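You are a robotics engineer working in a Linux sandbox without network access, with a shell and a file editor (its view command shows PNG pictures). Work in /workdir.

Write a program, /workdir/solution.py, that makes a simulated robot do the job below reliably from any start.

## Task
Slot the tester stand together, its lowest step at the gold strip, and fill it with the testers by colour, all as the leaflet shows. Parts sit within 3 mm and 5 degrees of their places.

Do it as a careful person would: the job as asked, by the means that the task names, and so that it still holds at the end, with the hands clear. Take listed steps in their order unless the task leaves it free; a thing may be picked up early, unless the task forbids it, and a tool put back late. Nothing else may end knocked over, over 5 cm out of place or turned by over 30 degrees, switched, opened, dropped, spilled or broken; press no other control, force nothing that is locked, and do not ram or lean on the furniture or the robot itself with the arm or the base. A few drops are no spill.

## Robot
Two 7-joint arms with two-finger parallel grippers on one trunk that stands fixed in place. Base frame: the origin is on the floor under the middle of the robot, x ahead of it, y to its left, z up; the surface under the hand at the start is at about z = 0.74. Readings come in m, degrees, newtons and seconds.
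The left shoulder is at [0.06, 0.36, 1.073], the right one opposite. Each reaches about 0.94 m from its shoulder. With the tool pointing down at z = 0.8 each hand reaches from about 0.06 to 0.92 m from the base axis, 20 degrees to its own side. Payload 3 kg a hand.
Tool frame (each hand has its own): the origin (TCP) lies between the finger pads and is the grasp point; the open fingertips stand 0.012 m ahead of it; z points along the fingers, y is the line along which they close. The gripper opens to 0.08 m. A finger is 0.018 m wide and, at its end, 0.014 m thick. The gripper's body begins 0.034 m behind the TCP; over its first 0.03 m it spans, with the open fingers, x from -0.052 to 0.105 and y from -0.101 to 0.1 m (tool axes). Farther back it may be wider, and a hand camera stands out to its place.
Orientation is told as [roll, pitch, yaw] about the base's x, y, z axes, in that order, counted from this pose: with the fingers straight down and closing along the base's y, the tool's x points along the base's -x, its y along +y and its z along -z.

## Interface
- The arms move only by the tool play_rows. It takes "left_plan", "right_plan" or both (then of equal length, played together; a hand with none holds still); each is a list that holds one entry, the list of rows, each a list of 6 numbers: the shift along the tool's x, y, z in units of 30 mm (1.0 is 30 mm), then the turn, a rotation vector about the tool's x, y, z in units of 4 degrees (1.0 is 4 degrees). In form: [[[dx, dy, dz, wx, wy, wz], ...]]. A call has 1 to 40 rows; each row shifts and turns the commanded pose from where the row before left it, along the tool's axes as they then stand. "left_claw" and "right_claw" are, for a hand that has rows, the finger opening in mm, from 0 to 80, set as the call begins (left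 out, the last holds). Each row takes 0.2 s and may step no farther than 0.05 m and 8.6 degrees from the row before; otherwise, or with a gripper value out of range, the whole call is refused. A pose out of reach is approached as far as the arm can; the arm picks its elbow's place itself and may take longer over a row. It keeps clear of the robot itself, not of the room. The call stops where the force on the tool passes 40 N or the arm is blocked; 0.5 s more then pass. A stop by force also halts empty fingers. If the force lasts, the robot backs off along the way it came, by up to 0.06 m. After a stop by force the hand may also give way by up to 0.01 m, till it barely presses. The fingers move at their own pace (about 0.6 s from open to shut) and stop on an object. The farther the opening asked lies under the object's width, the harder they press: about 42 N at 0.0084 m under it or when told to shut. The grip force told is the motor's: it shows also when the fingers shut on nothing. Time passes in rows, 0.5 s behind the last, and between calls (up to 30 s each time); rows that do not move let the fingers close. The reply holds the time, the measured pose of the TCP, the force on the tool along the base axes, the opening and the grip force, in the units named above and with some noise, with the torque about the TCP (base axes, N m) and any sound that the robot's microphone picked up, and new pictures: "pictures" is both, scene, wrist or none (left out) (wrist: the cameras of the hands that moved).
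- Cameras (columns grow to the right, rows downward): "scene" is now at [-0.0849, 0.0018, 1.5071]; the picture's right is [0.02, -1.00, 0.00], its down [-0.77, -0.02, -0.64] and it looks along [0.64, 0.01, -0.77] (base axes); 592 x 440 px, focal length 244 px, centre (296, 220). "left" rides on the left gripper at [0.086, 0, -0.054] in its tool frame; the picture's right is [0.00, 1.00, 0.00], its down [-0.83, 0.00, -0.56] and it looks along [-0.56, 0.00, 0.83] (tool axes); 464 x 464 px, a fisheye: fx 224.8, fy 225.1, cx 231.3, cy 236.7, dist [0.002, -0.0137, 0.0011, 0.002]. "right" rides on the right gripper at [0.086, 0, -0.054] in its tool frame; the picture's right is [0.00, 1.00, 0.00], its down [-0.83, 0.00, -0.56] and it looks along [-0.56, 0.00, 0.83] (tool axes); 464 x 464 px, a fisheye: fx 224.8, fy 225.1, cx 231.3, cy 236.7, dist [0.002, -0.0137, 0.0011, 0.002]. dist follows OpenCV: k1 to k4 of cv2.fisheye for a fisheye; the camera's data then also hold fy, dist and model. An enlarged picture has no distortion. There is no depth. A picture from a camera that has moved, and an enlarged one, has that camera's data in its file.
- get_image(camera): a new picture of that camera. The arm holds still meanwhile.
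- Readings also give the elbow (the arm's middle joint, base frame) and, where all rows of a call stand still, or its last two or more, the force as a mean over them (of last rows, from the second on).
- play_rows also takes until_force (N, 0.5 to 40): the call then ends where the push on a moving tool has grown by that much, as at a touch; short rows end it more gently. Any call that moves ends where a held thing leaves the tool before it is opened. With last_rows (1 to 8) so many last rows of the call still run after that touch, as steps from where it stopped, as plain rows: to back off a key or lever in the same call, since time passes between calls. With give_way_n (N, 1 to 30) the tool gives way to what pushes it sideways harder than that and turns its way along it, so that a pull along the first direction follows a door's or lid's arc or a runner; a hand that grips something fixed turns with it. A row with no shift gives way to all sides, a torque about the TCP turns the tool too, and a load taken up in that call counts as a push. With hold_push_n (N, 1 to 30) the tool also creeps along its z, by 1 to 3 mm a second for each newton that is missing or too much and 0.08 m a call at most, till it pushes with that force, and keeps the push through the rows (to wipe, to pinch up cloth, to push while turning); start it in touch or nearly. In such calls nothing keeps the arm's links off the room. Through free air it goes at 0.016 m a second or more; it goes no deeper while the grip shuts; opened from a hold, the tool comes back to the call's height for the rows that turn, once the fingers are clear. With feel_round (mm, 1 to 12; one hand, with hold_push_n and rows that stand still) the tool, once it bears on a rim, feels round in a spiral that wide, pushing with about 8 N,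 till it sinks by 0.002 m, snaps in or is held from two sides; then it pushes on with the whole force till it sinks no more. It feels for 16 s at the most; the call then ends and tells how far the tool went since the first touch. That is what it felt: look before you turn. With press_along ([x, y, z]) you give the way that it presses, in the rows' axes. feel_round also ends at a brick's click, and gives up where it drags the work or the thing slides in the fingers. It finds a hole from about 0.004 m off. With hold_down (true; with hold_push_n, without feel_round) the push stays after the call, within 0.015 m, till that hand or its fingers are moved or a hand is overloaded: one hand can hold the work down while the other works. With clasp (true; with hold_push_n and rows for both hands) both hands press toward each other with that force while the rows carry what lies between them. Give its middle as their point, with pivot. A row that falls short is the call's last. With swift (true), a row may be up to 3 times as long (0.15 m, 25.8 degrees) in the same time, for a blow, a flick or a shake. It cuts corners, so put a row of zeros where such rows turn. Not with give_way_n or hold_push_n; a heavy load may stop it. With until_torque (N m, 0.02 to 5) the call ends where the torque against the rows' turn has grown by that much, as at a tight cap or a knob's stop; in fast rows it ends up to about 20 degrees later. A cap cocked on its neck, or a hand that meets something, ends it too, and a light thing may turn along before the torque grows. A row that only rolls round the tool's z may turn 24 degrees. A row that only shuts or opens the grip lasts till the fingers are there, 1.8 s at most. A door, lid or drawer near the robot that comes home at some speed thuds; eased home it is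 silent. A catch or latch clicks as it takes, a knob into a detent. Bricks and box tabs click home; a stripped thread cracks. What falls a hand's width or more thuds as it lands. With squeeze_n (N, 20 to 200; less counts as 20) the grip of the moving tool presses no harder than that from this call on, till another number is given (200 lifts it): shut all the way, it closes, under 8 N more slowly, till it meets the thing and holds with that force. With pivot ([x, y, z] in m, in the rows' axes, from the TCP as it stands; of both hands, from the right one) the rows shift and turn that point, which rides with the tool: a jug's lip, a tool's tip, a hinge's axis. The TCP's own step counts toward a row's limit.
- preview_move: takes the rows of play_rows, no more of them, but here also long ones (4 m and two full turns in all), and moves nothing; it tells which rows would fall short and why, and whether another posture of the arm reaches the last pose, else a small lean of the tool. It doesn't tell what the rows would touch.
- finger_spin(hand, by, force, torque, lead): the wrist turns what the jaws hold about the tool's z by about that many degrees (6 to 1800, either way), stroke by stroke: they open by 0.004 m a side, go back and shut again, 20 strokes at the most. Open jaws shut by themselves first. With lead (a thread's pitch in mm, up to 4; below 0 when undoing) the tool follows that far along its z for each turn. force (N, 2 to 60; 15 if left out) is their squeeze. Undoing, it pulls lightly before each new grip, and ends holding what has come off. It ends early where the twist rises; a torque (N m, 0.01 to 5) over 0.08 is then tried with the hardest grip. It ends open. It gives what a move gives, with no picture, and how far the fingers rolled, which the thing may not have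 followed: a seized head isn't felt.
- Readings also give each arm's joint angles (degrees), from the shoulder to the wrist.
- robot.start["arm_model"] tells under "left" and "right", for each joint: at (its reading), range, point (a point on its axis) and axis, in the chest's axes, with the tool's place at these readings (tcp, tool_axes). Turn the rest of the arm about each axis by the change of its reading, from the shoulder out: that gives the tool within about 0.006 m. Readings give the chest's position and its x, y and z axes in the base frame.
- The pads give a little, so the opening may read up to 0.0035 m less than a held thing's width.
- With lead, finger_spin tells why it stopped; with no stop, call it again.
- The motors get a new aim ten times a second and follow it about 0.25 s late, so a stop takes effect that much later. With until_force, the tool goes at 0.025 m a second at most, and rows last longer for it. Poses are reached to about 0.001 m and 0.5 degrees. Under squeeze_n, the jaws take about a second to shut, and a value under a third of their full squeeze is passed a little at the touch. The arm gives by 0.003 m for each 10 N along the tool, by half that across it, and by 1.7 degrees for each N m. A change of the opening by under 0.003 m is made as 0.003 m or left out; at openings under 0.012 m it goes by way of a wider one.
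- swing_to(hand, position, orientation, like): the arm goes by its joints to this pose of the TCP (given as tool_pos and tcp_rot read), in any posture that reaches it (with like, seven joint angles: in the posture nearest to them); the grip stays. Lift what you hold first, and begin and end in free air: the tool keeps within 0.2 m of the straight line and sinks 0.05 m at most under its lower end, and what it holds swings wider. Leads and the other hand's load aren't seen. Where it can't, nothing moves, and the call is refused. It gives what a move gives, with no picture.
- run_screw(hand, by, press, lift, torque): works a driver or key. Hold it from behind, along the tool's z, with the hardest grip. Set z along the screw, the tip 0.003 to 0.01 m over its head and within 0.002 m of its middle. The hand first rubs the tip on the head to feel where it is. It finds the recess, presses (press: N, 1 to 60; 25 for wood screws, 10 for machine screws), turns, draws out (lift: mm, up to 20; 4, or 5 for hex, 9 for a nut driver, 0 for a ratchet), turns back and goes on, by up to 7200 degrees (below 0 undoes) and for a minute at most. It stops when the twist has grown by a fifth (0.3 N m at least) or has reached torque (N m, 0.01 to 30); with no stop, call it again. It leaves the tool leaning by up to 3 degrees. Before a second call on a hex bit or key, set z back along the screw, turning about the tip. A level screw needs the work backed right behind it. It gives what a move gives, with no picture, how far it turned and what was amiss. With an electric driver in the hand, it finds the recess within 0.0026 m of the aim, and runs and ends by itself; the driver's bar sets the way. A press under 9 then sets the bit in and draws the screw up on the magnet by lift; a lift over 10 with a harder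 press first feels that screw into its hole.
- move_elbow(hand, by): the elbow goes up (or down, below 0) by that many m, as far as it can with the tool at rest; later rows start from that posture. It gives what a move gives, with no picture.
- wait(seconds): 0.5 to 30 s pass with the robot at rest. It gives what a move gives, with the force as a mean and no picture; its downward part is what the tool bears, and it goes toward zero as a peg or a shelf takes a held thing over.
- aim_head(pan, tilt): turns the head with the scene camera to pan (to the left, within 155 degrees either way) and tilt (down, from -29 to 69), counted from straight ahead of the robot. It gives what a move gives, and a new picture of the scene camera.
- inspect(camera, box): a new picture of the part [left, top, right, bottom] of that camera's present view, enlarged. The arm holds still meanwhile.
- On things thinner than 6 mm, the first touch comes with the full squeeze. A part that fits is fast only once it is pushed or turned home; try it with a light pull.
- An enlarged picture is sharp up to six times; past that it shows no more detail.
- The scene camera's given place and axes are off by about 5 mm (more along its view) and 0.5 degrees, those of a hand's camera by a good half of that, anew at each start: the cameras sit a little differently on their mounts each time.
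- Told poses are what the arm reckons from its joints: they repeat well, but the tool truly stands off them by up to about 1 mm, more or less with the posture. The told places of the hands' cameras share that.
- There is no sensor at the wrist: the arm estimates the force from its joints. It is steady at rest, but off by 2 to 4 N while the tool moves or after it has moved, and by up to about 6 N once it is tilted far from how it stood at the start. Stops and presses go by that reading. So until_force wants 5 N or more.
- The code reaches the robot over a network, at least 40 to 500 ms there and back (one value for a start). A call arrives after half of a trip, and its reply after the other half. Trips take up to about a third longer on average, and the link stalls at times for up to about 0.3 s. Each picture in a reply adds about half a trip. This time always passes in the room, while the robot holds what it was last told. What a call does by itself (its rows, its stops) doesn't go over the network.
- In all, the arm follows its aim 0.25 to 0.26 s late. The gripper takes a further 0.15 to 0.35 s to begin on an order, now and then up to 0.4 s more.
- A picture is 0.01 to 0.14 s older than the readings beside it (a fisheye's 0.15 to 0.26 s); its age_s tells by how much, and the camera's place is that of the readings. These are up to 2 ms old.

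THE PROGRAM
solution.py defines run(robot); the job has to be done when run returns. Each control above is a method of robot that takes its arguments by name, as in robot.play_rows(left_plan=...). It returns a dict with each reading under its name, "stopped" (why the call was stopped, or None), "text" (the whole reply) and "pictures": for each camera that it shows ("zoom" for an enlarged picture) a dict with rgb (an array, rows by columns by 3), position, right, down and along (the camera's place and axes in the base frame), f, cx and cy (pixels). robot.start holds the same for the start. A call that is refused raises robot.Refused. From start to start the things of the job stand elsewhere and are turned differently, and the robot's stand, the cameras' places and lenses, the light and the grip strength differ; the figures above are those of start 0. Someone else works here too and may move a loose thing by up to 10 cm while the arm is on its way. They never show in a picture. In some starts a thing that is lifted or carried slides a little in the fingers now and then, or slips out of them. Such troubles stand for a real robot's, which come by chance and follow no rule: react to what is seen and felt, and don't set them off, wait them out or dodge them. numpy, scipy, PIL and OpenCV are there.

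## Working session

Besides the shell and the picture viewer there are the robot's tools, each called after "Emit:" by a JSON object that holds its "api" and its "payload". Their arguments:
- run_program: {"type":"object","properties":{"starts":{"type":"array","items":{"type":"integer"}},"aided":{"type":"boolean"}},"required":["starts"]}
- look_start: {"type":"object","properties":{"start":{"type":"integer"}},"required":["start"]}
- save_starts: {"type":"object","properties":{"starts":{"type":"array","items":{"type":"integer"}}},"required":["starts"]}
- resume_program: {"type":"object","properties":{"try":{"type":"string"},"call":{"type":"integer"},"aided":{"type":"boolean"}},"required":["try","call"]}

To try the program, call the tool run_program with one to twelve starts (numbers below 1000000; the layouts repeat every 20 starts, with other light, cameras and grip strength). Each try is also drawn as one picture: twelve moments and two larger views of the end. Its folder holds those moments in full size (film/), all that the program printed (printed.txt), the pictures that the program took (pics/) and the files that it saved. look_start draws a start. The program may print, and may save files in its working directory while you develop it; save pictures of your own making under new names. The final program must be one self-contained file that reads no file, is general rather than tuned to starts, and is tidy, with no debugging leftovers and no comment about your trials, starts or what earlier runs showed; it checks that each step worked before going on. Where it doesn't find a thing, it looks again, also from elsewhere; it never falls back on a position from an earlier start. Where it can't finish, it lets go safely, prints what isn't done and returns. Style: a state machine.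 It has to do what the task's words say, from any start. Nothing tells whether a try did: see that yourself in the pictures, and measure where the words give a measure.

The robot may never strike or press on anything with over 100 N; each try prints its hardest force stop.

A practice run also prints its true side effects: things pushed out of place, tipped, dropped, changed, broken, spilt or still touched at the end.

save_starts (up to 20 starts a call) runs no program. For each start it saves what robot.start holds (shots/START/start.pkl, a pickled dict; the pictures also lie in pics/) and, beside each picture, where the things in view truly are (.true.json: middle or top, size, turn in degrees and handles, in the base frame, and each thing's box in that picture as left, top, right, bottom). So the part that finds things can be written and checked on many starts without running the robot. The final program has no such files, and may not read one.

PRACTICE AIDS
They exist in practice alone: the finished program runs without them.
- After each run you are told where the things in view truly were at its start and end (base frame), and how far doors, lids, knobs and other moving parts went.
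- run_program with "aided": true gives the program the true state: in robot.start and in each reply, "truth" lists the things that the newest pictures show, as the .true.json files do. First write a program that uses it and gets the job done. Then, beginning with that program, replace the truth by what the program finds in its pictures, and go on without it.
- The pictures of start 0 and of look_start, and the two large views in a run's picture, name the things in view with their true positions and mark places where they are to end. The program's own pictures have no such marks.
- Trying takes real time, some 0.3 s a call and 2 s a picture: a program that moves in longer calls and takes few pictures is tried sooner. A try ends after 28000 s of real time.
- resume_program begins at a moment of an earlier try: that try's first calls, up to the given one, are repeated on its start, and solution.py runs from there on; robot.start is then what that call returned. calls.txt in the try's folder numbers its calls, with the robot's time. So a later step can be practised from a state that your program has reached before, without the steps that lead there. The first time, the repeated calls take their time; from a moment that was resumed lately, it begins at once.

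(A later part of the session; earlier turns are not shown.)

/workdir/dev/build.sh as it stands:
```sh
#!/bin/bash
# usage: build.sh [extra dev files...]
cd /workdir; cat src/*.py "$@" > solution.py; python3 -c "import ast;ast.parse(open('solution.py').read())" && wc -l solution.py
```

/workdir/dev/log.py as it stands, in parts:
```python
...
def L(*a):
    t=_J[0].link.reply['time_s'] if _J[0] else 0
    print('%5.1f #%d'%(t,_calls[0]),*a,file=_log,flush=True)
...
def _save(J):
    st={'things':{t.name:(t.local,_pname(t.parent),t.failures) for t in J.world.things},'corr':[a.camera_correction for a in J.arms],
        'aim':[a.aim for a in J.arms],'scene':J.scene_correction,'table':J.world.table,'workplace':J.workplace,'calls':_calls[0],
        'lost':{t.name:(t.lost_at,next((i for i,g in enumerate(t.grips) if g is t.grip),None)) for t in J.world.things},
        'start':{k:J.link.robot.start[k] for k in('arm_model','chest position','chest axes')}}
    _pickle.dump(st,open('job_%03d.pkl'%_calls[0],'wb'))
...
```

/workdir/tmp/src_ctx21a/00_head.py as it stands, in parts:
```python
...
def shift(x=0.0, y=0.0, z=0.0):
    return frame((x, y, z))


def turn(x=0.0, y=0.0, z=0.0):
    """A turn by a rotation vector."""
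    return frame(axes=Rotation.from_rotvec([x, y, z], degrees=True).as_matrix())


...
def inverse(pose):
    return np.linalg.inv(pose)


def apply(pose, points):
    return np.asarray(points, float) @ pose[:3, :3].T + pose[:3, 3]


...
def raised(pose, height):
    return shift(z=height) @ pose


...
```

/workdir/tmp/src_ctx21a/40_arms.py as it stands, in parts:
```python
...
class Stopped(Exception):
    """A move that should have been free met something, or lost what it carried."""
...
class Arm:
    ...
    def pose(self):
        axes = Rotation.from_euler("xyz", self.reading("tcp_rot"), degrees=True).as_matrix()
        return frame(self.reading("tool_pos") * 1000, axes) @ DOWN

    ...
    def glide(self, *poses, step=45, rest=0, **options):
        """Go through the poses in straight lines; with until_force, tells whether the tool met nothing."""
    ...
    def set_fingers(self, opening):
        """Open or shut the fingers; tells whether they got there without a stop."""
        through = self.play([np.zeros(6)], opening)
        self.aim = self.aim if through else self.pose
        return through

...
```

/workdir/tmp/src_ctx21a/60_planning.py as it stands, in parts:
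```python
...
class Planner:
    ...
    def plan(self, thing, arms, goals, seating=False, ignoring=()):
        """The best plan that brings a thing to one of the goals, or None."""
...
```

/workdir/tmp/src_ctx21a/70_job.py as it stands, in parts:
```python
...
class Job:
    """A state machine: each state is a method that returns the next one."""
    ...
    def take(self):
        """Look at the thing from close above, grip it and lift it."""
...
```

```bash
cd /workdir && cat dev/log.py dev/resume.sh dev/parts_only.py dev/drop4.py; ls dev; cat tmp/ed.py; cat tmp/st.py
```

```text
# ===================== DEV LOGGING (not part of the final program) =====================
import time as _time, pickle as _pickle, traceback as _tb
_log=open('log.txt','w'); _J=[None]; _n=[0]; _fits=[]; _calls=[0]
np.set_printoptions(precision=1,suppress=True,linewidth=200)
def L(*a):
    t=_J[0].link.reply['time_s'] if _J[0] else 0
    print('%5.1f #%d'%(t,_calls[0]),*a,file=_log,flush=True)
def _six(p): return np.r_[p[:3,3],yaw_of(p)]
_NAMES={id(v):k for k,v in list(globals().items()) if isinstance(v,Shape)}
_fit_pose=fit_pose
def fit_pose(shape,views,pose,prior,blockers=(),pivot=np.eye(4),jumps=2):
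    f=_fit_pose(shape,views,pose,prior,blockers,pivot,jumps)
    if hasattr(views[0],'tag'):
      L('      fit',_NAMES.get(id(shape),'group%d'%len(shape.solids)),'pr',prior[0],'d',change_of(inverse(pose@pivot)@f.pose@pivot),'q %.2f'%f.quality,f.count,'%.1f'%f.shown)
      for v in views:
        if not hasattr(v,'ov'): v.ov=cv2.resize((v.rgb[...,::-1]*255).astype(np.uint8),None,fx=2,fy=2,interpolation=cv2.INTER_CUBIC)
        P,_=shape.edges(apply(inverse(f.pose),v.eye)); P=apply(f.pose,P); ok=np.ones(len(P),bool)
        for s in list(blockers)+v.hand: ok&=~s.hides(v.eye,P+unit(v.eye-P),-0.2)
        for u in (v.pixels(P[ok])+0.5)*2-0.5:
            if 0<=u[0]<v.ov.shape[1]-1 and 0<=u[1]<v.ov.shape[0]-1: v.ov[int(u[1]+.5),int(u[0]+.5)]=(0,255,0) if f.quality>0.5 else (0,0,255)
        _dirty[v.tag]=v
    return f
_dirty={}
def _flush():
    for k,v in _dirty.items(): cv2.imwrite('ov_%03d.jpg'%k,v.ov,[1,88])
    _dirty.clear()
_look=Arm.look
def look(self,*a,**k):
    v=_look(self,*a,**k); v.tag=_calls[0]; L('   LOOK',self.side,v.tag); _snap(v); return v
Arm.look=look
def _snap(v):
    J=_J[0]; W=J.world
    st={'things':[(t.name,None if t.local is None else t.pose,getattr(t.parent,'name',getattr(t.parent,'side',None))) for t in W.things],
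        'corr':{a.side:a.camera_correction for a in J.arms},'scene':J.scene_correction,'tools':{a.side:(a.pose,a.gap,a.joints) for a in J.arms},
        'truth':J.link.reply.get('truth')}
    _pickle.dump(st,open('st_%03d.pkl'%_calls[0],'wb'))
_call=Link.call
def call(self,control,**a):
    _flush(); _calls[0]+=1
    try: r=_call(self,control,**a)
    except Exception as e: L('   REFUSED',control,e); raise
    side=a.get('hand') or ('left' if 'left_plan' in a else 'right')
    if control not in('aim_head','wait'):
        opt={k:v for k,v in a.items() if k in('until_force','hold_push_n','feel_round','left_claw','right_claw')}
        extra=[l for l in r['text'].split('\n') if not l.startswith(('time_s','left_','right_','chest','head pan','stopped in')) and l.strip() and 'joints allow' not in l]
        L('   ',control[:5],side[0],len(a.get(side+'_plan',[[]])[0]),opt or '',np.array(r[side+'_tool_pos'])*1000,np.array(r[side+'_tcp_rot']),'F',np.array(r[side+'_contact_force']),'gap %.1f'%(r[side+'_finger_gap']*1000),('STOP '+r['stopped'].split('; the commanded')[0].split('): ')[-1][:90]) if r['stopped'] else '',' | '.join(extra)[:200])
    return r
Link.call=call
_close=Link.close_up
def close_up(self,camera,*a):
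    _calls[0]+=1; v=_close(self,camera,*a)
    if len(a)>2: v.tag=_calls[0]; L('   SIDE',camera,v.tag,'f %.0f'%v.focal[0])
    return v
Link.close_up=close_up
_find=World.find
def find(self,thing,views,near=None,**k):
    r=_find(self,thing,views,near,**k)
    if thing.looks is not None: L('   find',thing.name,r,_six(thing.pose) if r else '','LYING' if r and thing.is_lying else '','near' if near is not None else '')
    return r
World.find=find
_fb=World.find_dropped
def find_dropped(self,b,*a):
    r=_fb(self,b,*a); L('   DROPPED',b.name,r,change_of(b.pose) if r else ''); return r
World.find_dropped=find_dropped
_slide=Job.slide_in
def slide_in(self,plan,goal):
    home=goal@inverse(plan.thing.local); _miss[0]=-1
    r=_slide(self,plan,goal); L('   SLIDE',plan.thing.name,plan.arm.side[0],r<=HOME_WITHIN,'end-home',plan.arm.pose[:3,3]-home[:3,3],'miss %.1f'%_miss[0],'fails',plan.thing.failures); return r
_miss=[0]; _tmiss=Thing.height_over
def miss(self,a,b): _miss[0]=_tmiss(self,a,b); return _miss[0]
Thing.height_over=miss
_seated=World.measure_seated
def measure_seated(self,thing,views,seat):
    r=_seated(self,thing,views,seat); L('   SEATED',thing.name,'q %.2f'%r.quality,'h %.1f'%_tmiss(thing,r.pose,seat)); return r
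World.measure_seated=measure_seated
_hold=World.measure_hold
def measure_hold(self,thing,view,*a):
    g=thing.grasped; r=_hold(self,thing,view,*a)
    if thing.local is not None and thing.grasped is not g: L('   SLID',thing.name,change_of(thing.grasped@inverse(g)))
    if not r: L('   HOLD False',thing.name)
    return r
World.measure_hold=measure_hold
Job.slide_in=slide_in
def _pname(p): return getattr(p,'name',getattr(p,'side',None))
def _save(J):
    st={'things':{t.name:(t.local,_pname(t.parent),t.failures) for t in J.world.things},'corr':[a.camera_correction for a in J.arms],
        'aim':[a.aim for a in J.arms],'scene':J.scene_correction,'table':J.world.table,'workplace':J.workplace,'calls':_calls[0],
        'lost':{t.name:(t.lost_at,next((i for i,g in enumerate(t.grips) if g is t.grip),None)) for t in J.world.things},
        'start':{k:J.link.robot.start[k] for k in('arm_model','chest position','chest axes')}}
    _pickle.dump(st,open('job_%03d.pkl'%_calls[0],'wb'))
def _restore(robot,st):
    robot.start.update(st['start']); robot.start['pictures']=robot.aim_head(pan=0,tilt=50)['pictures']; st['table']=st['table'].reshape(-1,2); J=Job(robot); P={_pname(x):x for x in J.world.things+J.arms}; P[None]=None
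    for n,(l,p,f) in st['things'].items(): P[n].local,P[n].parent,P[n].grasped,P[n].grip=l,P[p],l,(P[n].grips or [None])[0]
    for n,(l,g) in st.get('lost',{}).items(): P[n].lost_at,P[n].grip=l,None if g is None else P[n].grips[g]
    for a,c,m in zip(J.arms,st['corr'],st['aim']): a.camera_correction,a.aim=c,m
    J.scene_correction,J.world.table,J.workplace=st['scene'],st['table'],st['workplace']; _calls[0]=st['calls']
    J.survey=J.choose; J.surveyed=True
    return J
def _wrap(name):
    f=getattr(Job,name)
    def g(self,*a,**k):
        p=self.plan; t=_time.process_time()
        L('STATE',name,*((p.thing.name,p.arm.side,'turn',p.turn,'grip',[i for i,x in enumerate(p.thing.grips) if x is p.grip],'seating',p.seating) if p and name in('take','put') else [getattr(x,'name','') for x in a[:1]]))
        if name=='choose': _save(self)
        r=f(self,*a,**k); _flush()
        if name=='survey': L('workplace',None if self.workplace is None else _six(self.workplace))
        return r
    setattr(Job,name,g)
_fc=fit_camera
def fit_camera(*a):
    c,f=_fc(*a); L('   camera',change_of(c),_six(f.pose),'q %.2f'%f.quality); return c,f
for _s in ('recover','set_aside','look_for','report','survey','choose','take','put','check','hand_over','finish','failed','search','draw_plinth','review','relocate','lost','lay_down','shove'):
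    if hasattr(Job,_s): _wrap(_s)
def run(robot):
    _J[0]=_restore(robot,_pickle.loads(RESUME)) if 'RESUME' in globals() else Job(robot)
    if 'dev_setup' in globals(): dev_setup(_J[0])
    try: _J[0].run()
    except BaseException: L(_tb.format_exc()); raise
    finally: _flush()
#!/bin/bash
# usage: resume.sh runs/NNN_startS CALL [extra dev files]  -> builds a solution.py that goes on from that 'choose'
cd /workdir; python3 -c "import sys;print('RESUME=%r'%open('$1/job_%03d.pkl'%$2,'rb').read())" > tmp/resume_state.py; shift; shift; dev/build.sh dev/log.py tmp/resume_state.py "$@"
_waiting=World.waiting
def waiting(self):
    w=_waiting(self)
    return w if (w and not w[0].is_round) else []
World.waiting=waiting

# DEV: let a board go while it is lifted
def setup_a(J):
    seed=int(abs(J.left.pose[0,3]*100+J.right.pose[1,3]*1000+J.head_eye[0]*1e4))
    rng=np.random.default_rng(seed); W=J.world
    target=W.brace
    height=float(rng.choice([35,60,100])); off=rng.normal(size=2)*15; take=J.take; done=[]
    def dropping():
        nxt=take()
        if J.plan.thing is target and target.parent is J.plan.arm and not done:
            done.append(1); arm=J.plan.arm; L('DROP',target.name,height); print('DROP',target.name,height)
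            arm.glide(shift(*off,height)@arm.aim@turn(x=rng.normal()*6,z=rng.normal()*10))
            try: arm.glide(raised(arm.aim,120),opening=arm.gap+4)
            except Stopped: pass
            arm.aim=arm.pose; arm.set_fingers(0)
            raise Stopped('dev')
        return nxt
    J.take=dropping

# DEV: let each shelf go somewhere on its way to the seat
def setup_b(J):
    seed=int(abs(J.left.pose[0,3]*100+J.right.pose[1,3]*1000+J.head_eye[0]*1e4))
    rng=np.random.default_rng(seed); W=J.world
    put=J.put; done=[]
    def dropping():
        p=J.plan; t=p.thing
        if t in W.shelves[1:] and t not in done:
            done.append(t); arm=p.arm; J.park(J.other(arm))
            goal=raised(W.plinth.pose@p.goal,t.depth+40)@inverse(t.local)
            start,swings=J.planner.route(arm,goal); arm.glide(start)
            way=[start]+[q for poses,_ in swings for q in poses]
            share=float(rng.choice([0.3,0.6,0.7,0.8,0.9])); k=max(1,int(round(share*(len(way)-1))))
            L('DROP',t.name,share); print('DROP',t.name,share)
            arm.glide(*way[1:k+1])
            try: arm.glide(raised(arm.aim,40),opening=arm.gap+5)
            except Stopped: pass
            arm.aim=arm.pose; arm.set_fingers(0)
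            raise Stopped('dev')
        return put()
    J.put=dropping

def dev_setup(J): setup_a(J); setup_b(J)
build.sh
dbg.py
drop.py
drop2.py
drop3.py
drop4.py
ends.sh
exp1.py
exp2.py
exp3.py
exp_tab.py
flat.py
hook15.py
knock.py
lg.sh
lib0.py
log.py
mont.py
near.sh
ortho.py
parts_only.py
resume.sh
shelves_only.py
stand.py
stop1.py
sum.sh
topple.py
truth.py
def sub(f,a,b):
    f='/workdir/'+f; s=open(f).read(); assert s.count(a)>=1,(f,a); open(f,'w').write(s.replace(a,b))
def between(f,a,b,new):
    f='/workdir/'+f; s=open(f).read(); i=s.index(a); j=s.index(b,i) if b else len(s); open(f,'w').write(s[:i]+new+s[j:])
H,S,V,F,K,A,W,P,J=['src/'+n+'.py' for n in('00_head','10_shapes','20_vision','25_finding','30_kinematics','40_arms','50_world','60_planning','70_job')]
D='dev/log.py'
# load a Job from a job_###.pkl (offline)
exec(open('/workdir/dev/dbg.py').read())
np.set_printoptions(precision=1,suppress=True,linewidth=200)
class R:
    class Refused(Exception): pass
def set_arm(a,pose,gap=None):
    j=a.chain.solve([pose])[0][0]; ang=Rotation.from_matrix((pose@inverse(DOWN))[:3,:3]).as_euler('xyz',degrees=True)
    a.link.reply=dict(a.link.reply,**{a.side+'_tool_pos':pose[:3,3]/1000,a.side+'_tcp_rot':ang,a.side+'_joint angles':j}); a.aim=pose
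    if gap is not None: a.link.reply[a.side+'_finger_gap']=gap/1000
def job_of(d,n):
    st=pickle.load(open(f'/workdir/runs/{d}/job_{n:03d}.pkl','rb')); s=int(d.split('start')[1])%20
    r=R(); r.start=pickle.load(open(f'/workdir/shots/{s}/start.pkl','rb')); r.start.update(st['start']); J=Job(r)
    nm=lambda p:getattr(p,'name',getattr(p,'side',None)); P={nm(x):x for x in J.world.things+J.arms}; P[None]=None
    for k,(l,p,f) in st['things'].items(): P[k].local,P[k].parent,P[k].grasped,P[k].grip=l,P[p],l,(P[k].grips or [None])[0]
    for a,c,m in zip(J.arms,st['corr'],st['aim']): a.camera_correction=c; set_arm(a,m)
    J.scene_correction,J.world.table,J.workplace=st['scene'],st['table'].reshape(-1,2),st['workplace']
    return J,P
```

```bash
cd /workdir && cat > dev/drop5.py <<'EOF'

# DEV: let the sign go while it is lifted
def dev_setup(J):
    seed=int(abs(J.left.pose[0,3]*100+J.right.pose[1,3]*1000+J.head_eye[0]*1e4))
    rng=np.random.default_rng(seed); W=J.world
    target=W.sign
    height=float(rng.choice([10,35,60,100])); off=rng.normal(size=2)*(4,6); take=J.take; done=[]
    def dropping():
        nxt=take()
        if J.plan.thing is target and target.parent is J.plan.arm and not done and target.lost_at is None:
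            done.append(1); arm=J.plan.arm; L('DROP',target.name,height); print('DROP',target.name,height)
            arm.glide(shift(*off,height)@arm.aim@turn(x=rng.normal()*1.5,z=rng.normal()*2))
            try: arm.glide(raised(arm.aim,120),opening=arm.gap+4)
            except Stopped: pass
            arm.aim=arm.pose; arm.set_fingers(0)
            raise Stopped('dev')
        return nxt
    J.take=dropping
EOF
cat > dev/till_found.py <<'EOF'
_choose=Job.choose
def choose(self):
    s=self.world.sign
    if s.lost_at is not None and (s.local is not None or s.failures>3):
        _save(self)
        if s.local is not None: print('SIGN',s.parent and s.parent.name,(inverse(self.world.rack.pose)@s.pose).round(2)[:3].tolist(),'mid',apply(s.pose,(0,0,55)))
        return None
    return _choose(self)
Job.choose=choose
EOF
dev/build.sh dev/log.py dev/drop5.py dev/till_found.py
```

```text
2398 solution.py
```

Emit:
{"api": "run_program", "payload": {"starts": [0,1,2,4,5,6,7,9], "aided": true}}

```text
start 0: the program ran to its end; ended at 160 s after 91 calls; force stops 0; side effects: none; picture: runs/069_start0/film.png
truly, at the start (base frame, m): stand plinth middle [0.588, -0.025, 0.753], turned -7.0 degrees; stepped cheek middle [0.635, -0.192, 0.82], turned 0.0 degrees; stepped cheek middle [0.634, -0.242, 0.82], turned 0.0 degrees; cross brace middle [0.634, -0.292, 0.766], turned 0.0 degrees; header sign middle [0.634, -0.342, 0.801], turned 0.0 degrees; tester pot middle [0.379, -0.223, 0.76], turned 20.0 degrees; tester pot middle [0.343, 0.102, 0.76], turned 78.0 degrees; tester pot middle [0.343, -0.374, 0.76], turned -153.0 degrees; pot shelf middle [0.561, 0.3, 0.746], turned 3.0 degrees; tester dropper middle [0.482, 0.5, 0.784],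 turned 134.0 degrees; tester dropper middle [0.405, -0.32, 0.784], turned -160.0 degrees; tester dropper middle [0.408, 0.093, 0.784], turned 99.0 degrees; tester dropper middle [0.409, -0.04, 0.784], turned -175.0 degrees; bottle shelf middle [0.566, 0.216, 0.746], turned 0.0 degrees; tester spray middle [0.394, 0.018, 0.784], turned -60.0 degrees; tester spray middle [0.588, -0.447, 0.784], turned 37.0 degrees
truly, at the end (base frame, m): stand plinth middle [0.588, -0.025, 0.753], turned -7.0 degrees; stepped cheek middle [0.481, -0.007, 0.826], turned 83.0 degrees; stepped cheek middle [0.696, -0.034, 0.826], turned 83.0 degrees; cross brace middle [0.634, -0.292, 0.766], turned 0.0 degrees; header sign middle [0.634, -0.396, 0.755], turned 0.0 degrees; tester pot middle [0.379, -0.223, 0.76], turned 20.0 degrees; tester pot middle [0.343, 0.102, 0.76], turned 78.0 degrees; tester pot middle [0.343, -0.374, 0.76], turned -153.0 degrees; pot shelf middle [0.561, 0.3, 0.746], turned 3.0 degrees; tester dropper middle [0.482, 0.5, 0.784], turned 134.0 degrees; tester dropper middle [0.405, -0.32, 0.784], turned -160.0 degrees; tester dropper middle [0.408, 0.093, 0.784], turned 99.0 degrees; tester dropper middle [0.409, -0.04, 0.784], turned -175.0 degrees; bottle shelf middle [0.566, 0.216, 0.746], turned 0.0 degrees; tester spray middle [0.394, 0.018, 0.784], turned -60.0 degrees; tester spray middle [0.588, -0.516, 0.754], turned 1.0 degrees
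DROP header sign 35.0
SIGN rack [[1.0, 0.0, 0.01, -0.06], [0.01, -0.22, -0.97, -76.01], [-0.0, 0.98, -0.22, 8.53]] mid [ 633.7 -396.2  756.3]

start 1: the program ran to its end; ended at 241 s after 135 calls; force stops 0; side effects: none; picture: runs/069_start1/film.png
truly, at the start (base frame, m): stand plinth middle [0.722, 0.112, 0.753], turned -92.0 degrees; stepped cheek middle [0.706, -0.13, 0.82], turned 16.0 degrees; stepped cheek middle [0.719, -0.178, 0.82], turned 16.0 degrees; cross brace middle [0.733, -0.226, 0.766], turned 16.0 degrees; header sign middle [0.747, -0.274, 0.801], turned 16.0 degrees; tester pot middle [0.528, 0.037, 0.76], turned -57.0 degrees; tester pot middle [0.433, 0.261, 0.76], turned 125.0 degrees; tester pot middle [0.461, -0.334, 0.76], turned -69.0 degrees; pot shelf middle [0.695, 0.416, 0.746], turned 1.0 degrees; tester dropper middle [0.779, 0.581, 0.784], turned -26.0 degrees; tester dropper middle [0.5, -0.138, 0.784], turned -74.0 degrees; tester dropper middle [0.473, -0.027, 0.784], turned -34.0 degrees; tester dropper middle [0.423, 0.359, 0.784], turned 79.0 degrees; bottle shelf middle [0.691, 0.311, 0.746], turned 2.0 degrees; tester spray middle [0.615, 0.581, 0.784], turned 174.0 degrees; tester spray middle [0.441, -0.208, 0.784], turned -9.0 degrees
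truly, at the end (base frame, m): stand plinth middle [0.654, 0.112, 0.753], turned -90.0 degrees; stepped cheek middle [0.659, 0.219, 0.826], turned 0.0 degrees; stepped cheek middle [0.659, 0.004, 0.826], turned 0.0 degrees; cross brace middle [0.733, -0.226, 0.766], turned 16.0 degrees; header sign middle [0.747, -0.27, 0.808], turned 16.0 degrees; tester pot middle [0.445, 0.126, 0.76], turned -162.0 degrees; tester pot middle [0.433, 0.261, 0.76], turned 125.0 degrees; tester pot middle [0.461, -0.334, 0.76], turned -69.0 degrees; pot shelf middle [0.695, 0.416, 0.746], turned 1.0 degrees; tester dropper middle [0.779, 0.581, 0.784], turned -26.0 degrees; tester dropper middle [0.5, -0.138, 0.784], turned -74.0 degrees; tester dropper middle [0.473, -0.027, 0.784], turned -34.0 degrees; tester dropper middle [0.423, 0.359, 0.784], turned 79.0 degrees; bottle shelf middle [0.691, 0.311, 0.746], turned 2.0 degrees; tester spray middle [0.615, 0.581, 0.784], turned 174.0 degrees; tester spray middle [0.441, -0.208, 0.784], turned -9.0 degrees
DROP header sign 35.0
SIGN rack [[1.0, 0.0, -0.06, 4.87], [0.0, 1.0, 0.08, -75.77], [0.06, -0.08, 0.99, -7.07]] mid [ 746.9 -270.8  807.7]

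start 2: the program ran to its end; ended at 178 s after 92 calls; force stops 0; side effects: none; picture: runs/069_start2/film.png
truly, at the start (base frame, m): stand plinth middle [0.591, 0.016, 0.753], turned -101.0 degrees; stepped cheek middle [0.59, -0.181, 0.82], turned 2.0 degrees; stepped cheek middle [0.592, -0.231, 0.82], turned 2.0 degrees; cross brace middle [0.594, -0.281, 0.766], turned 2.0 degrees; header sign middle [0.596, -0.331, 0.801], turned 2.0 degrees; tester pot middle [0.433, -0.407, 0.76], turned -12.0 degrees; tester pot middle [0.34, 0.242, 0.76], turned -74.0 degrees; tester pot middle [0.373, -0.21, 0.76], turned 105.0 degrees; pot shelf middle [0.589, 0.322, 0.746], turned -1.0 degrees; tester dropper middle [0.413, 0.209, 0.784], turned -92.0 degrees; tester dropper middle [0.642, -0.395, 0.784], turned -61.0 degrees; tester dropper middle [0.346, -0.117, 0.784], turned 28.0 degrees; tester dropper middle [0.413, -0.121, 0.784], turned 5.0 degrees; bottle shelf middle [0.589, 0.222, 0.746], turned 2.0 degrees; tester spray middle [0.41, -0.046, 0.784], turned -177.0 degrees; tester spray middle [0.513, -0.436, 0.784], turned -116.0 degrees
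truly, at the end (base frame, m): stand plinth middle [0.591, 0.016, 0.753], turned -101.0 degrees; stepped cheek middle [0.618, 0.121, 0.826], turned -11.0 degrees; stepped cheek middle [0.575, -0.091, 0.826], turned -11.0 degrees; cross brace middle [0.594, -0.281, 0.766], turned 2.0 degrees; header sign middle [0.588, -0.323, 0.815], turned 1.0 degrees; tester pot middle [0.433, -0.407, 0.76], turned -12.0 degrees; tester pot middle [0.34, 0.242, 0.76], turned -74.0 degrees; tester pot middle [0.373, -0.21, 0.76], turned 105.0 degrees; pot shelf middle [0.589, 0.322, 0.746], turned -1.0 degrees; tester dropper middle [0.413, 0.209, 0.784], turned -92.0 degrees; tester dropper middle [0.642, -0.395, 0.784], turned -61.0 degrees; tester dropper middle [0.346, -0.117, 0.784], turned 28.0 degrees; tester dropper middle [0.413, -0.121, 0.784], turned 5.0 degrees; bottle shelf middle [0.589, 0.222, 0.746], turned 2.0 degrees; tester spray middle [0.41, -0.046, 0.784], turned -177.0 degrees; tester spray middle [0.513, -0.436, 0.784], turned -116.0 degrees
DROP header sign 10.0
SIGN rack [[-1.0, -0.02, -0.0, -7.63], [0.02, -1.0, 0.01, -68.34], [-0.0, 0.01, 1.0, -0.01]] mid [ 587.8 -325.3  815. ]

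start 4: the program ran to its end; ended at 158 s after 92 calls; force stops 0; side effects: none; picture: runs/069_start4/film.png
truly, at the start (base frame, m): stand plinth middle [0.592, -0.071, 0.753], turned -86.0 degrees; stepped cheek middle [0.632, -0.265, 0.82], turned -1.0 degrees; stepped cheek middle [0.631, -0.315, 0.82], turned -1.0 degrees; cross brace middle [0.629, -0.365, 0.766], turned -1.0 degrees; header sign middle [0.628, -0.415, 0.801], turned -1.0 degrees; tester pot middle [0.422, -0.031, 0.76], turned 132.0 degrees; tester pot middle [0.355, 0.161, 0.76], turned -76.0 degrees; tester pot middle [0.347, -0.376, 0.76], turned 179.0 degrees; pot shelf middle [0.604, 0.214, 0.746], turned 0.0 degrees; tester dropper middle [0.401, 0.284, 0.784], turned -179.0 degrees; tester dropper middle [0.407, -0.422, 0.784], turned -167.0 degrees; tester dropper middle [0.33, -0.268, 0.784], turned 80.0 degrees; tester dropper middle [0.373, 0.098, 0.784], turned -157.0 degrees; bottle shelf middle [0.567, 0.128, 0.746], turned -2.0 degrees; tester spray middle [0.424, -0.296, 0.784], turned 43.0 degrees; tester spray middle [0.353, -0.158, 0.784], turned 22.0 degrees
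truly, at the end (base frame, m): stand plinth middle [0.592, -0.071, 0.753], turned -86.0 degrees; stepped cheek middle [0.59, 0.037, 0.826], turned 4.0 degrees; stepped cheek middle [0.604, -0.179, 0.826], turned 4.0 degrees; cross brace middle [0.629, -0.365, 0.766], turned -1.0 degrees; header sign middle [0.675, -0.457, 0.757], turned -1.0 degrees; tester pot middle [0.422, -0.031, 0.76], turned 132.0 degrees; tester pot middle [0.355, 0.161, 0.76], turned -76.0 degrees; tester pot middle [0.347, -0.376, 0.76], turned 179.0 degrees; pot shelf middle [0.604, 0.214, 0.746], turned 0.0 degrees; tester dropper middle [0.401, 0.284, 0.784], turned -179.0 degrees; tester dropper middle [0.407, -0.422, 0.784], turned -167.0 degrees; tester dropper middle [0.33, -0.268, 0.784], turned 80.0 degrees; tester dropper middle [0.373, 0.098, 0.784], turned -157.0 degrees; bottle shelf middle [0.567, 0.128, 0.746], turned -2.0 degrees; tester spray middle [0.424, -0.296, 0.784], turned 43.0 degrees; tester spray middle [0.353, -0.158, 0.784], turned 22.0 degrees
DROP header sign 100.0
SIGN rack [[1.0, -0.0, -0.0, 48.11], [-0.0, -0.27, -0.96, -63.53], [0.0, 0.96, -0.27, 12.66]] mid [ 675.8 -456.7  757.9]

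start 5: the program ran to its end; ended at 159 s after 93 calls; force stops 0; side effects: none; picture: runs/069_start5/film.png
truly, at the start (base frame, m): stand plinth middle [0.597, 0.009, 0.753], turned -97.0 degrees; stepped cheek middle [0.617, -0.207, 0.82], turned 3.0 degrees; stepped cheek middle [0.619, -0.257, 0.82], turned 3.0 degrees; cross brace middle [0.621, -0.307, 0.766], turned 3.0 degrees; header sign middle [0.624, -0.357, 0.801], turned 3.0 degrees; tester pot middle [0.418, -0.169, 0.76], turned 30.0 degrees; tester pot middle [0.471, 0.387, 0.76], turned -69.0 degrees; tester pot middle [0.43, -0.333, 0.76], turned 40.0 degrees; pot shelf middle [0.58, 0.306, 0.746], turned -1.0 degrees; tester dropper middle [0.375, 0.309, 0.784], turned 77.0 degrees; tester dropper middle [0.374, -0.233, 0.784], turned 12.0 degrees; tester dropper middle [0.379, 0.141, 0.784], turned 161.0 degrees; tester dropper middle [0.405, -0.053, 0.784], turned -148.0 degrees; bottle shelf middle [0.586, 0.216, 0.746], turned -6.0 degrees; tester spray middle [0.329, 0.001, 0.784], turned -26.0 degrees; tester spray middle [0.328, -0.108, 0.784], turned 114.0 degrees
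truly, at the end (base frame, m): stand plinth middle [0.597, 0.009, 0.753], turned -97.0 degrees; stepped cheek middle [0.614, 0.116, 0.826], turned -7.0 degrees; stepped cheek middle [0.59, -0.099, 0.826], turned -6.0 degrees; cross brace middle [0.621, -0.307, 0.766], turned 3.0 degrees; header sign middle [0.635, -0.343, 0.815], turned 3.0 degrees; tester pot middle [0.418, -0.169, 0.76], turned 30.0 degrees; tester pot middle [0.471, 0.387, 0.76], turned -69.0 degrees; tester pot middle [0.43, -0.333, 0.76], turned 40.0 degrees; pot shelf middle [0.58, 0.306, 0.746], turned -1.0 degrees; tester dropper middle [0.375, 0.309, 0.784], turned 77.0 degrees; tester dropper middle [0.374, -0.233, 0.784], turned 12.0 degrees; tester dropper middle [0.379, 0.141, 0.784], turned 161.0 degrees; tester dropper middle [0.405, -0.053, 0.784], turned -148.0 degrees; bottle shelf middle [0.586, 0.216, 0.746], turned -6.0 degrees; tester spray middle [0.329, 0.001, 0.784], turned -26.0 degrees; tester spray middle [0.328, -0.108, 0.784], turned 114.0 degrees
DROP header sign 35.0
SIGN rack [[1.0, -0.01, -0.0, 12.56], [0.01, 1.0, 0.0, -61.76], [0.0, -0.0, 1.0, 0.28]] mid [ 635.2 -343.   815.3]

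start 6: the program ran to its end; ended at 189 s after 108 calls; force stops 0; side effects: none; picture: runs/069_start6/film.png
truly, at the start (base frame, m): stand plinth middle [0.676, -0.07, 0.753], turned -176.0 degrees; stepped cheek middle [0.596, -0.249, 0.82], turned 5.0 degrees; stepped cheek middle [0.601, -0.299, 0.82], turned 5.0 degrees; cross brace middle [0.605, -0.349, 0.766], turned 5.0 degrees; header sign middle [0.609, -0.399, 0.801], turned 5.0 degrees; tester pot middle [0.314, -0.109, 0.76], turned -36.0 degrees; tester pot middle [0.423, 0.025, 0.76], turned -53.0 degrees; tester pot middle [0.343, -0.305, 0.76], turned 130.0 degrees; pot shelf middle [0.504, 0.468, 0.746], turned 178.0 degrees; tester dropper middle [0.353, 0.165, 0.784], turned 56.0 degrees; tester dropper middle [0.549, -0.478, 0.784], turned -56.0 degrees; tester dropper middle [0.367, 0.335, 0.784], turned 57.0 degrees; tester dropper middle [0.385, -0.162, 0.784], turned 161.0 degrees; bottle shelf middle [0.532, 0.187, 0.746], turned 13.0 degrees; tester spray middle [0.566, 0.097, 0.784], turned 72.0 degrees; tester spray middle [0.391, -0.048, 0.784], turned -102.0 degrees
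truly, at the end (base frame, m): stand plinth middle [0.657, -0.056, 0.753], turned -176.0 degrees; stepped cheek middle [0.765, -0.053, 0.826], turned -86.0 degrees; stepped cheek middle [0.549, -0.068, 0.826], turned -86.0 degrees; cross brace middle [0.605, -0.349, 0.766], turned 5.0 degrees; header sign middle [0.622, -0.458, 0.768], turned 8.0 degrees; tester pot middle [0.314, -0.109, 0.76], turned -36.0 degrees; tester pot middle [0.423, 0.025, 0.76], turned -53.0 degrees; tester pot middle [0.343, -0.305, 0.76], turned 130.0 degrees; pot shelf middle [0.504, 0.468, 0.746], turned 178.0 degrees; tester dropper middle [0.353, 0.165, 0.784], turned 56.0 degrees; tester dropper middle [0.553, -0.535, 0.754], turned 3.0 degrees; tester dropper middle [0.367, 0.335, 0.784], turned 57.0 degrees; tester dropper middle [0.385, -0.162, 0.784], turned 161.0 degrees; bottle shelf middle [0.532, 0.187, 0.746], turned 13.0 degrees; tester spray middle [0.566, 0.097, 0.784], turned 72.0 degrees; tester spray middle [0.391, -0.048, 0.784], turned -102.0 degrees
DROP header sign 60.0
SIGN rack [[1.0, 0.04, 0.06, 4.33], [0.06, -0.0, -1.0, -81.23], [-0.04, 1.0, -0.0, 8.45]] mid [ 621.7 -458.7  768.3]

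start 7: the program ran to its end; ended at 211 s after 125 calls; force stops 0; side effects: none; picture: runs/069_start7/film.png
truly, at the start (base frame, m): stand plinth middle [0.738, 0.064, 0.753], turned -105.0 degrees; stepped cheek middle [0.807, -0.163, 0.82], turned -4.0 degrees; stepped cheek middle [0.803, -0.213, 0.82], turned -4.0 degrees; cross brace middle [0.8, -0.262, 0.766], turned -4.0 degrees; header sign middle [0.796, -0.312, 0.801], turned -4.0 degrees; tester pot middle [0.512, -0.166, 0.76], turned -174.0 degrees; tester pot middle [0.62, 0.466, 0.76], turned 97.0 degrees; tester pot middle [0.597, -0.199, 0.76], turned 18.0 degrees; pot shelf middle [0.695, 0.359, 0.746], turned 3.0 degrees; tester dropper middle [0.515, 0.023, 0.784], turned 33.0 degrees; tester dropper middle [0.479, -0.316, 0.784], turned -100.0 degrees; tester dropper middle [0.5, 0.399, 0.784], turned -58.0 degrees; tester dropper middle [0.499, -0.058, 0.784], turned 74.0 degrees; bottle shelf middle [0.719, 0.279, 0.746], turned -2.0 degrees; tester spray middle [0.481, 0.275, 0.784], turned 23.0 degrees; tester spray middle [0.496, 0.189, 0.784], turned 140.0 degrees
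truly, at the end (base frame, m): stand plinth middle [0.681, 0.043, 0.753], turned -104.0 degrees; stepped cheek middle [0.712, 0.147, 0.826], turned -14.0 degrees; stepped cheek middle [0.659, -0.063, 0.826], turned -14.0 degrees; cross brace middle [0.8, -0.262, 0.766], turned -4.0 degrees; header sign middle [0.798, -0.39, 0.743], turned -5.0 degrees; tester pot middle [0.512, -0.166, 0.76], turned -174.0 degrees; tester pot middle [0.62, 0.466, 0.76], turned 97.0 degrees; tester pot middle [0.597, -0.199, 0.76], turned 18.0 degrees; pot shelf middle [0.695, 0.359, 0.746], turned 3.0 degrees; tester dropper middle [0.515, 0.023, 0.784], turned 33.0 degrees; tester dropper middle [0.479, -0.316, 0.784], turned -100.0 degrees; tester dropper middle [0.5, 0.399, 0.784], turned -58.0 degrees; tester dropper middle [0.499, -0.058, 0.784], turned 74.0 degrees; bottle shelf middle [0.719, 0.279, 0.746], turned -2.0 degrees; tester spray middle [0.481, 0.275, 0.784], turned 23.0 degrees; tester spray middle [0.496, 0.189, 0.784], turned 140.0 degrees
DROP header sign 100.0
SIGN rack [[1.0, -0.0, -0.01, 8.59], [-0.01, 0.0, -1.0, -98.12], [0.0, 1.0, 0.0, -15.55]] mid [ 798.  -390.7  744.4]

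start 9: the program ran to its end; ended at 294 s after 157 calls; force stops 0; side effects: none; picture: runs/069_start9/film.png
truly, at the start (base frame, m): stand plinth middle [0.808, 0.091, 0.753], turned -180.0 degrees; stepped cheek middle [0.716, -0.075, 0.82], turned 4.0 degrees; stepped cheek middle [0.72, -0.125, 0.82], turned 4.0 degrees; cross brace middle [0.724, -0.175, 0.766], turned 4.0 degrees; header sign middle [0.728, -0.225, 0.801], turned 4.0 degrees; tester pot middle [0.516, 0.09, 0.76], turned -132.0 degrees; tester pot middle [0.487, 0.007, 0.76], turned 178.0 degrees; tester pot middle [0.444, -0.285, 0.76], turned -24.0 degrees; pot shelf middle [0.695, 0.414, 0.746], turned -179.0 degrees; tester dropper middle [0.483, 0.214, 0.784], turned -97.0 degrees; tester dropper middle [0.499, -0.166, 0.784], turned -85.0 degrees; tester dropper middle [0.603, 0.026, 0.784], turned 42.0 degrees; tester dropper middle [0.429, -0.185, 0.784], turned -3.0 degrees; bottle shelf middle [0.697, 0.323, 0.746], turned 2.0 degrees; tester spray middle [0.425, 0.384, 0.784], turned -59.0 degrees; tester spray middle [0.438, -0.101, 0.784], turned 62.0 degrees
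truly, at the end (base frame, m): stand plinth middle [0.731, 0.126, 0.753], turned 179.0 degrees; stepped cheek middle [0.839, 0.119, 0.826], turned -91.0 degrees; stepped cheek middle [0.624, 0.123, 0.826], turned -91.0 degrees; cross brace middle [0.724, -0.175, 0.766], turned 4.0 degrees; header sign middle [0.728, -0.233, 0.815], turned 5.0 degrees; tester pot middle [0.516, 0.09, 0.76], turned -132.0 degrees; tester pot middle [0.487, 0.007, 0.76], turned 178.0 degrees; tester pot middle [0.444, -0.285, 0.76], turned -24.0 degrees; pot shelf middle [0.695, 0.414, 0.746], turned -179.0 degrees; tester dropper middle [0.445, 0.601, 0.784], turned 8.0 degrees; tester dropper middle [0.499, -0.166, 0.784], turned -85.0 degrees; tester dropper middle [0.546, -0.325, 0.784], turned -18.0 degrees; tester dropper middle [0.429, -0.185, 0.784], turned -3.0 degrees; bottle shelf middle [0.697, 0.323, 0.746], turned 2.0 degrees; tester spray middle [0.425, 0.384, 0.784], turned -59.0 degrees; tester spray middle [0.438, -0.101, 0.784], turned 62.0 degrees
DROP header sign 10.0
SIGN rack [[-1.0, 0.0, -0.0, -0.28], [-0.0, -1.0, 0.01, -85.07], [-0.0, 0.01, 1.0, 1.1]] mid [ 726.7 -233.9  816.1]
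```

```bash
cd /workdir; f=""; for s in 0 4 6 7; do f="$f $(ls runs/069_start$s/pics/*zoom.png | tail -1)"; ls runs/069_start$s/job_*.pkl | tail -1; done; python3 dev/mont.py tmp/m.png 4 380 $f; grep -n "def fit_pose" -A62 src/20_vision.py
```

```text
runs/069_start0/job_091.pkl
runs/069_start4/job_092.pkl
runs/069_start6/job_108.pkl
runs/069_start7/job_125.pkl
216:def fit_pose(shape, views, pose, prior, blockers=(), pivot=np.eye(4), jumps=2):
217-    """Measure a thing expected at pose; prior tells how far it may be off along and about the pivot's axes."""
218-    def placed(change):
219-        return pose @ pivot @ nudge(change) @ inverse(pivot)
220-
221-    change, quality, count = fit_edges(shape, views, lambda change, view: inverse(view.pose) @ placed(change),
222-                                       prior, blockers, jumps)
223-    unhidden = max(len(shape.edges(apply(inverse(placed(change)), view.eye))[0]) for view in views)
224-    return Fit(placed(change), quality, count, count / max(unhidden, 1))
225-
226-
227-def fit_plinth(shot, plinth, blockers):
228-    """Where the plinth seems to be, in views from a camera that is not yet set right."""
229-    fits = []
230-    for offset in ((0, 0), *circle(22, 6)):
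231-        fits.append(fit_pose(PLINTH, shot, shift(*offset) @ plinth, (10, 10, 10, 0.5, 0.5, 1.5), blockers, jumps=3))
232-        if fits[-1].quality > 0.85:
233-            break
234-    return max(fits, key=lambda fit: fit.quality)
235-
236-
237-def fit_camera(shots, plinth, camera_prior, play, blockers):
238-    """Correct a camera by its shots of the plinth, each a list of views from one place; the plinth may be off by play.
239-
240-    Sets the views right, and gives the camera's correction and the plinth's fit.
241-    """
242-    def placing(change, view):
243-        return inverse(view.told @ nudge(change[:6])) @ plinth @ nudge(change[6:])
244-
245-    def misses(change):
246-        return np.r_[np.ravel([apply(placing(change, shot[0]), corners) - there for shot, there in zip(shots, seen)]),
247-                     change / prior]
248-
249-    prior = np.array([*camera_prior, play, play, 0.5, 1e-3, 1e-3, play / 4])
250-    corners, views = slab(-135, 135, -112, 112, 0, 200), sum(shots, [])
251-    seen = [apply(inverse(shot[0].pose) @ fit_plinth(shot, plinth, blockers).pose, corners) for shot in shots]
252-    rough = least_squares(misses, np.zeros(12), x_scale=prior).x
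253-    fine, quality, count = fit_edges(PLINTH, views, lambda change, view: placing(rough + change, view),
254-                                     prior, blockers, jumps=0)
255-    change = rough + fine
256-    for view in views:
257-        view.pose = view.told @ nudge(change[:6])
258-    return nudge(change[:6]), Fit(plinth @ nudge(change[6:] * (1, 1, 0, 0, 0, 1)), quality, count)
```

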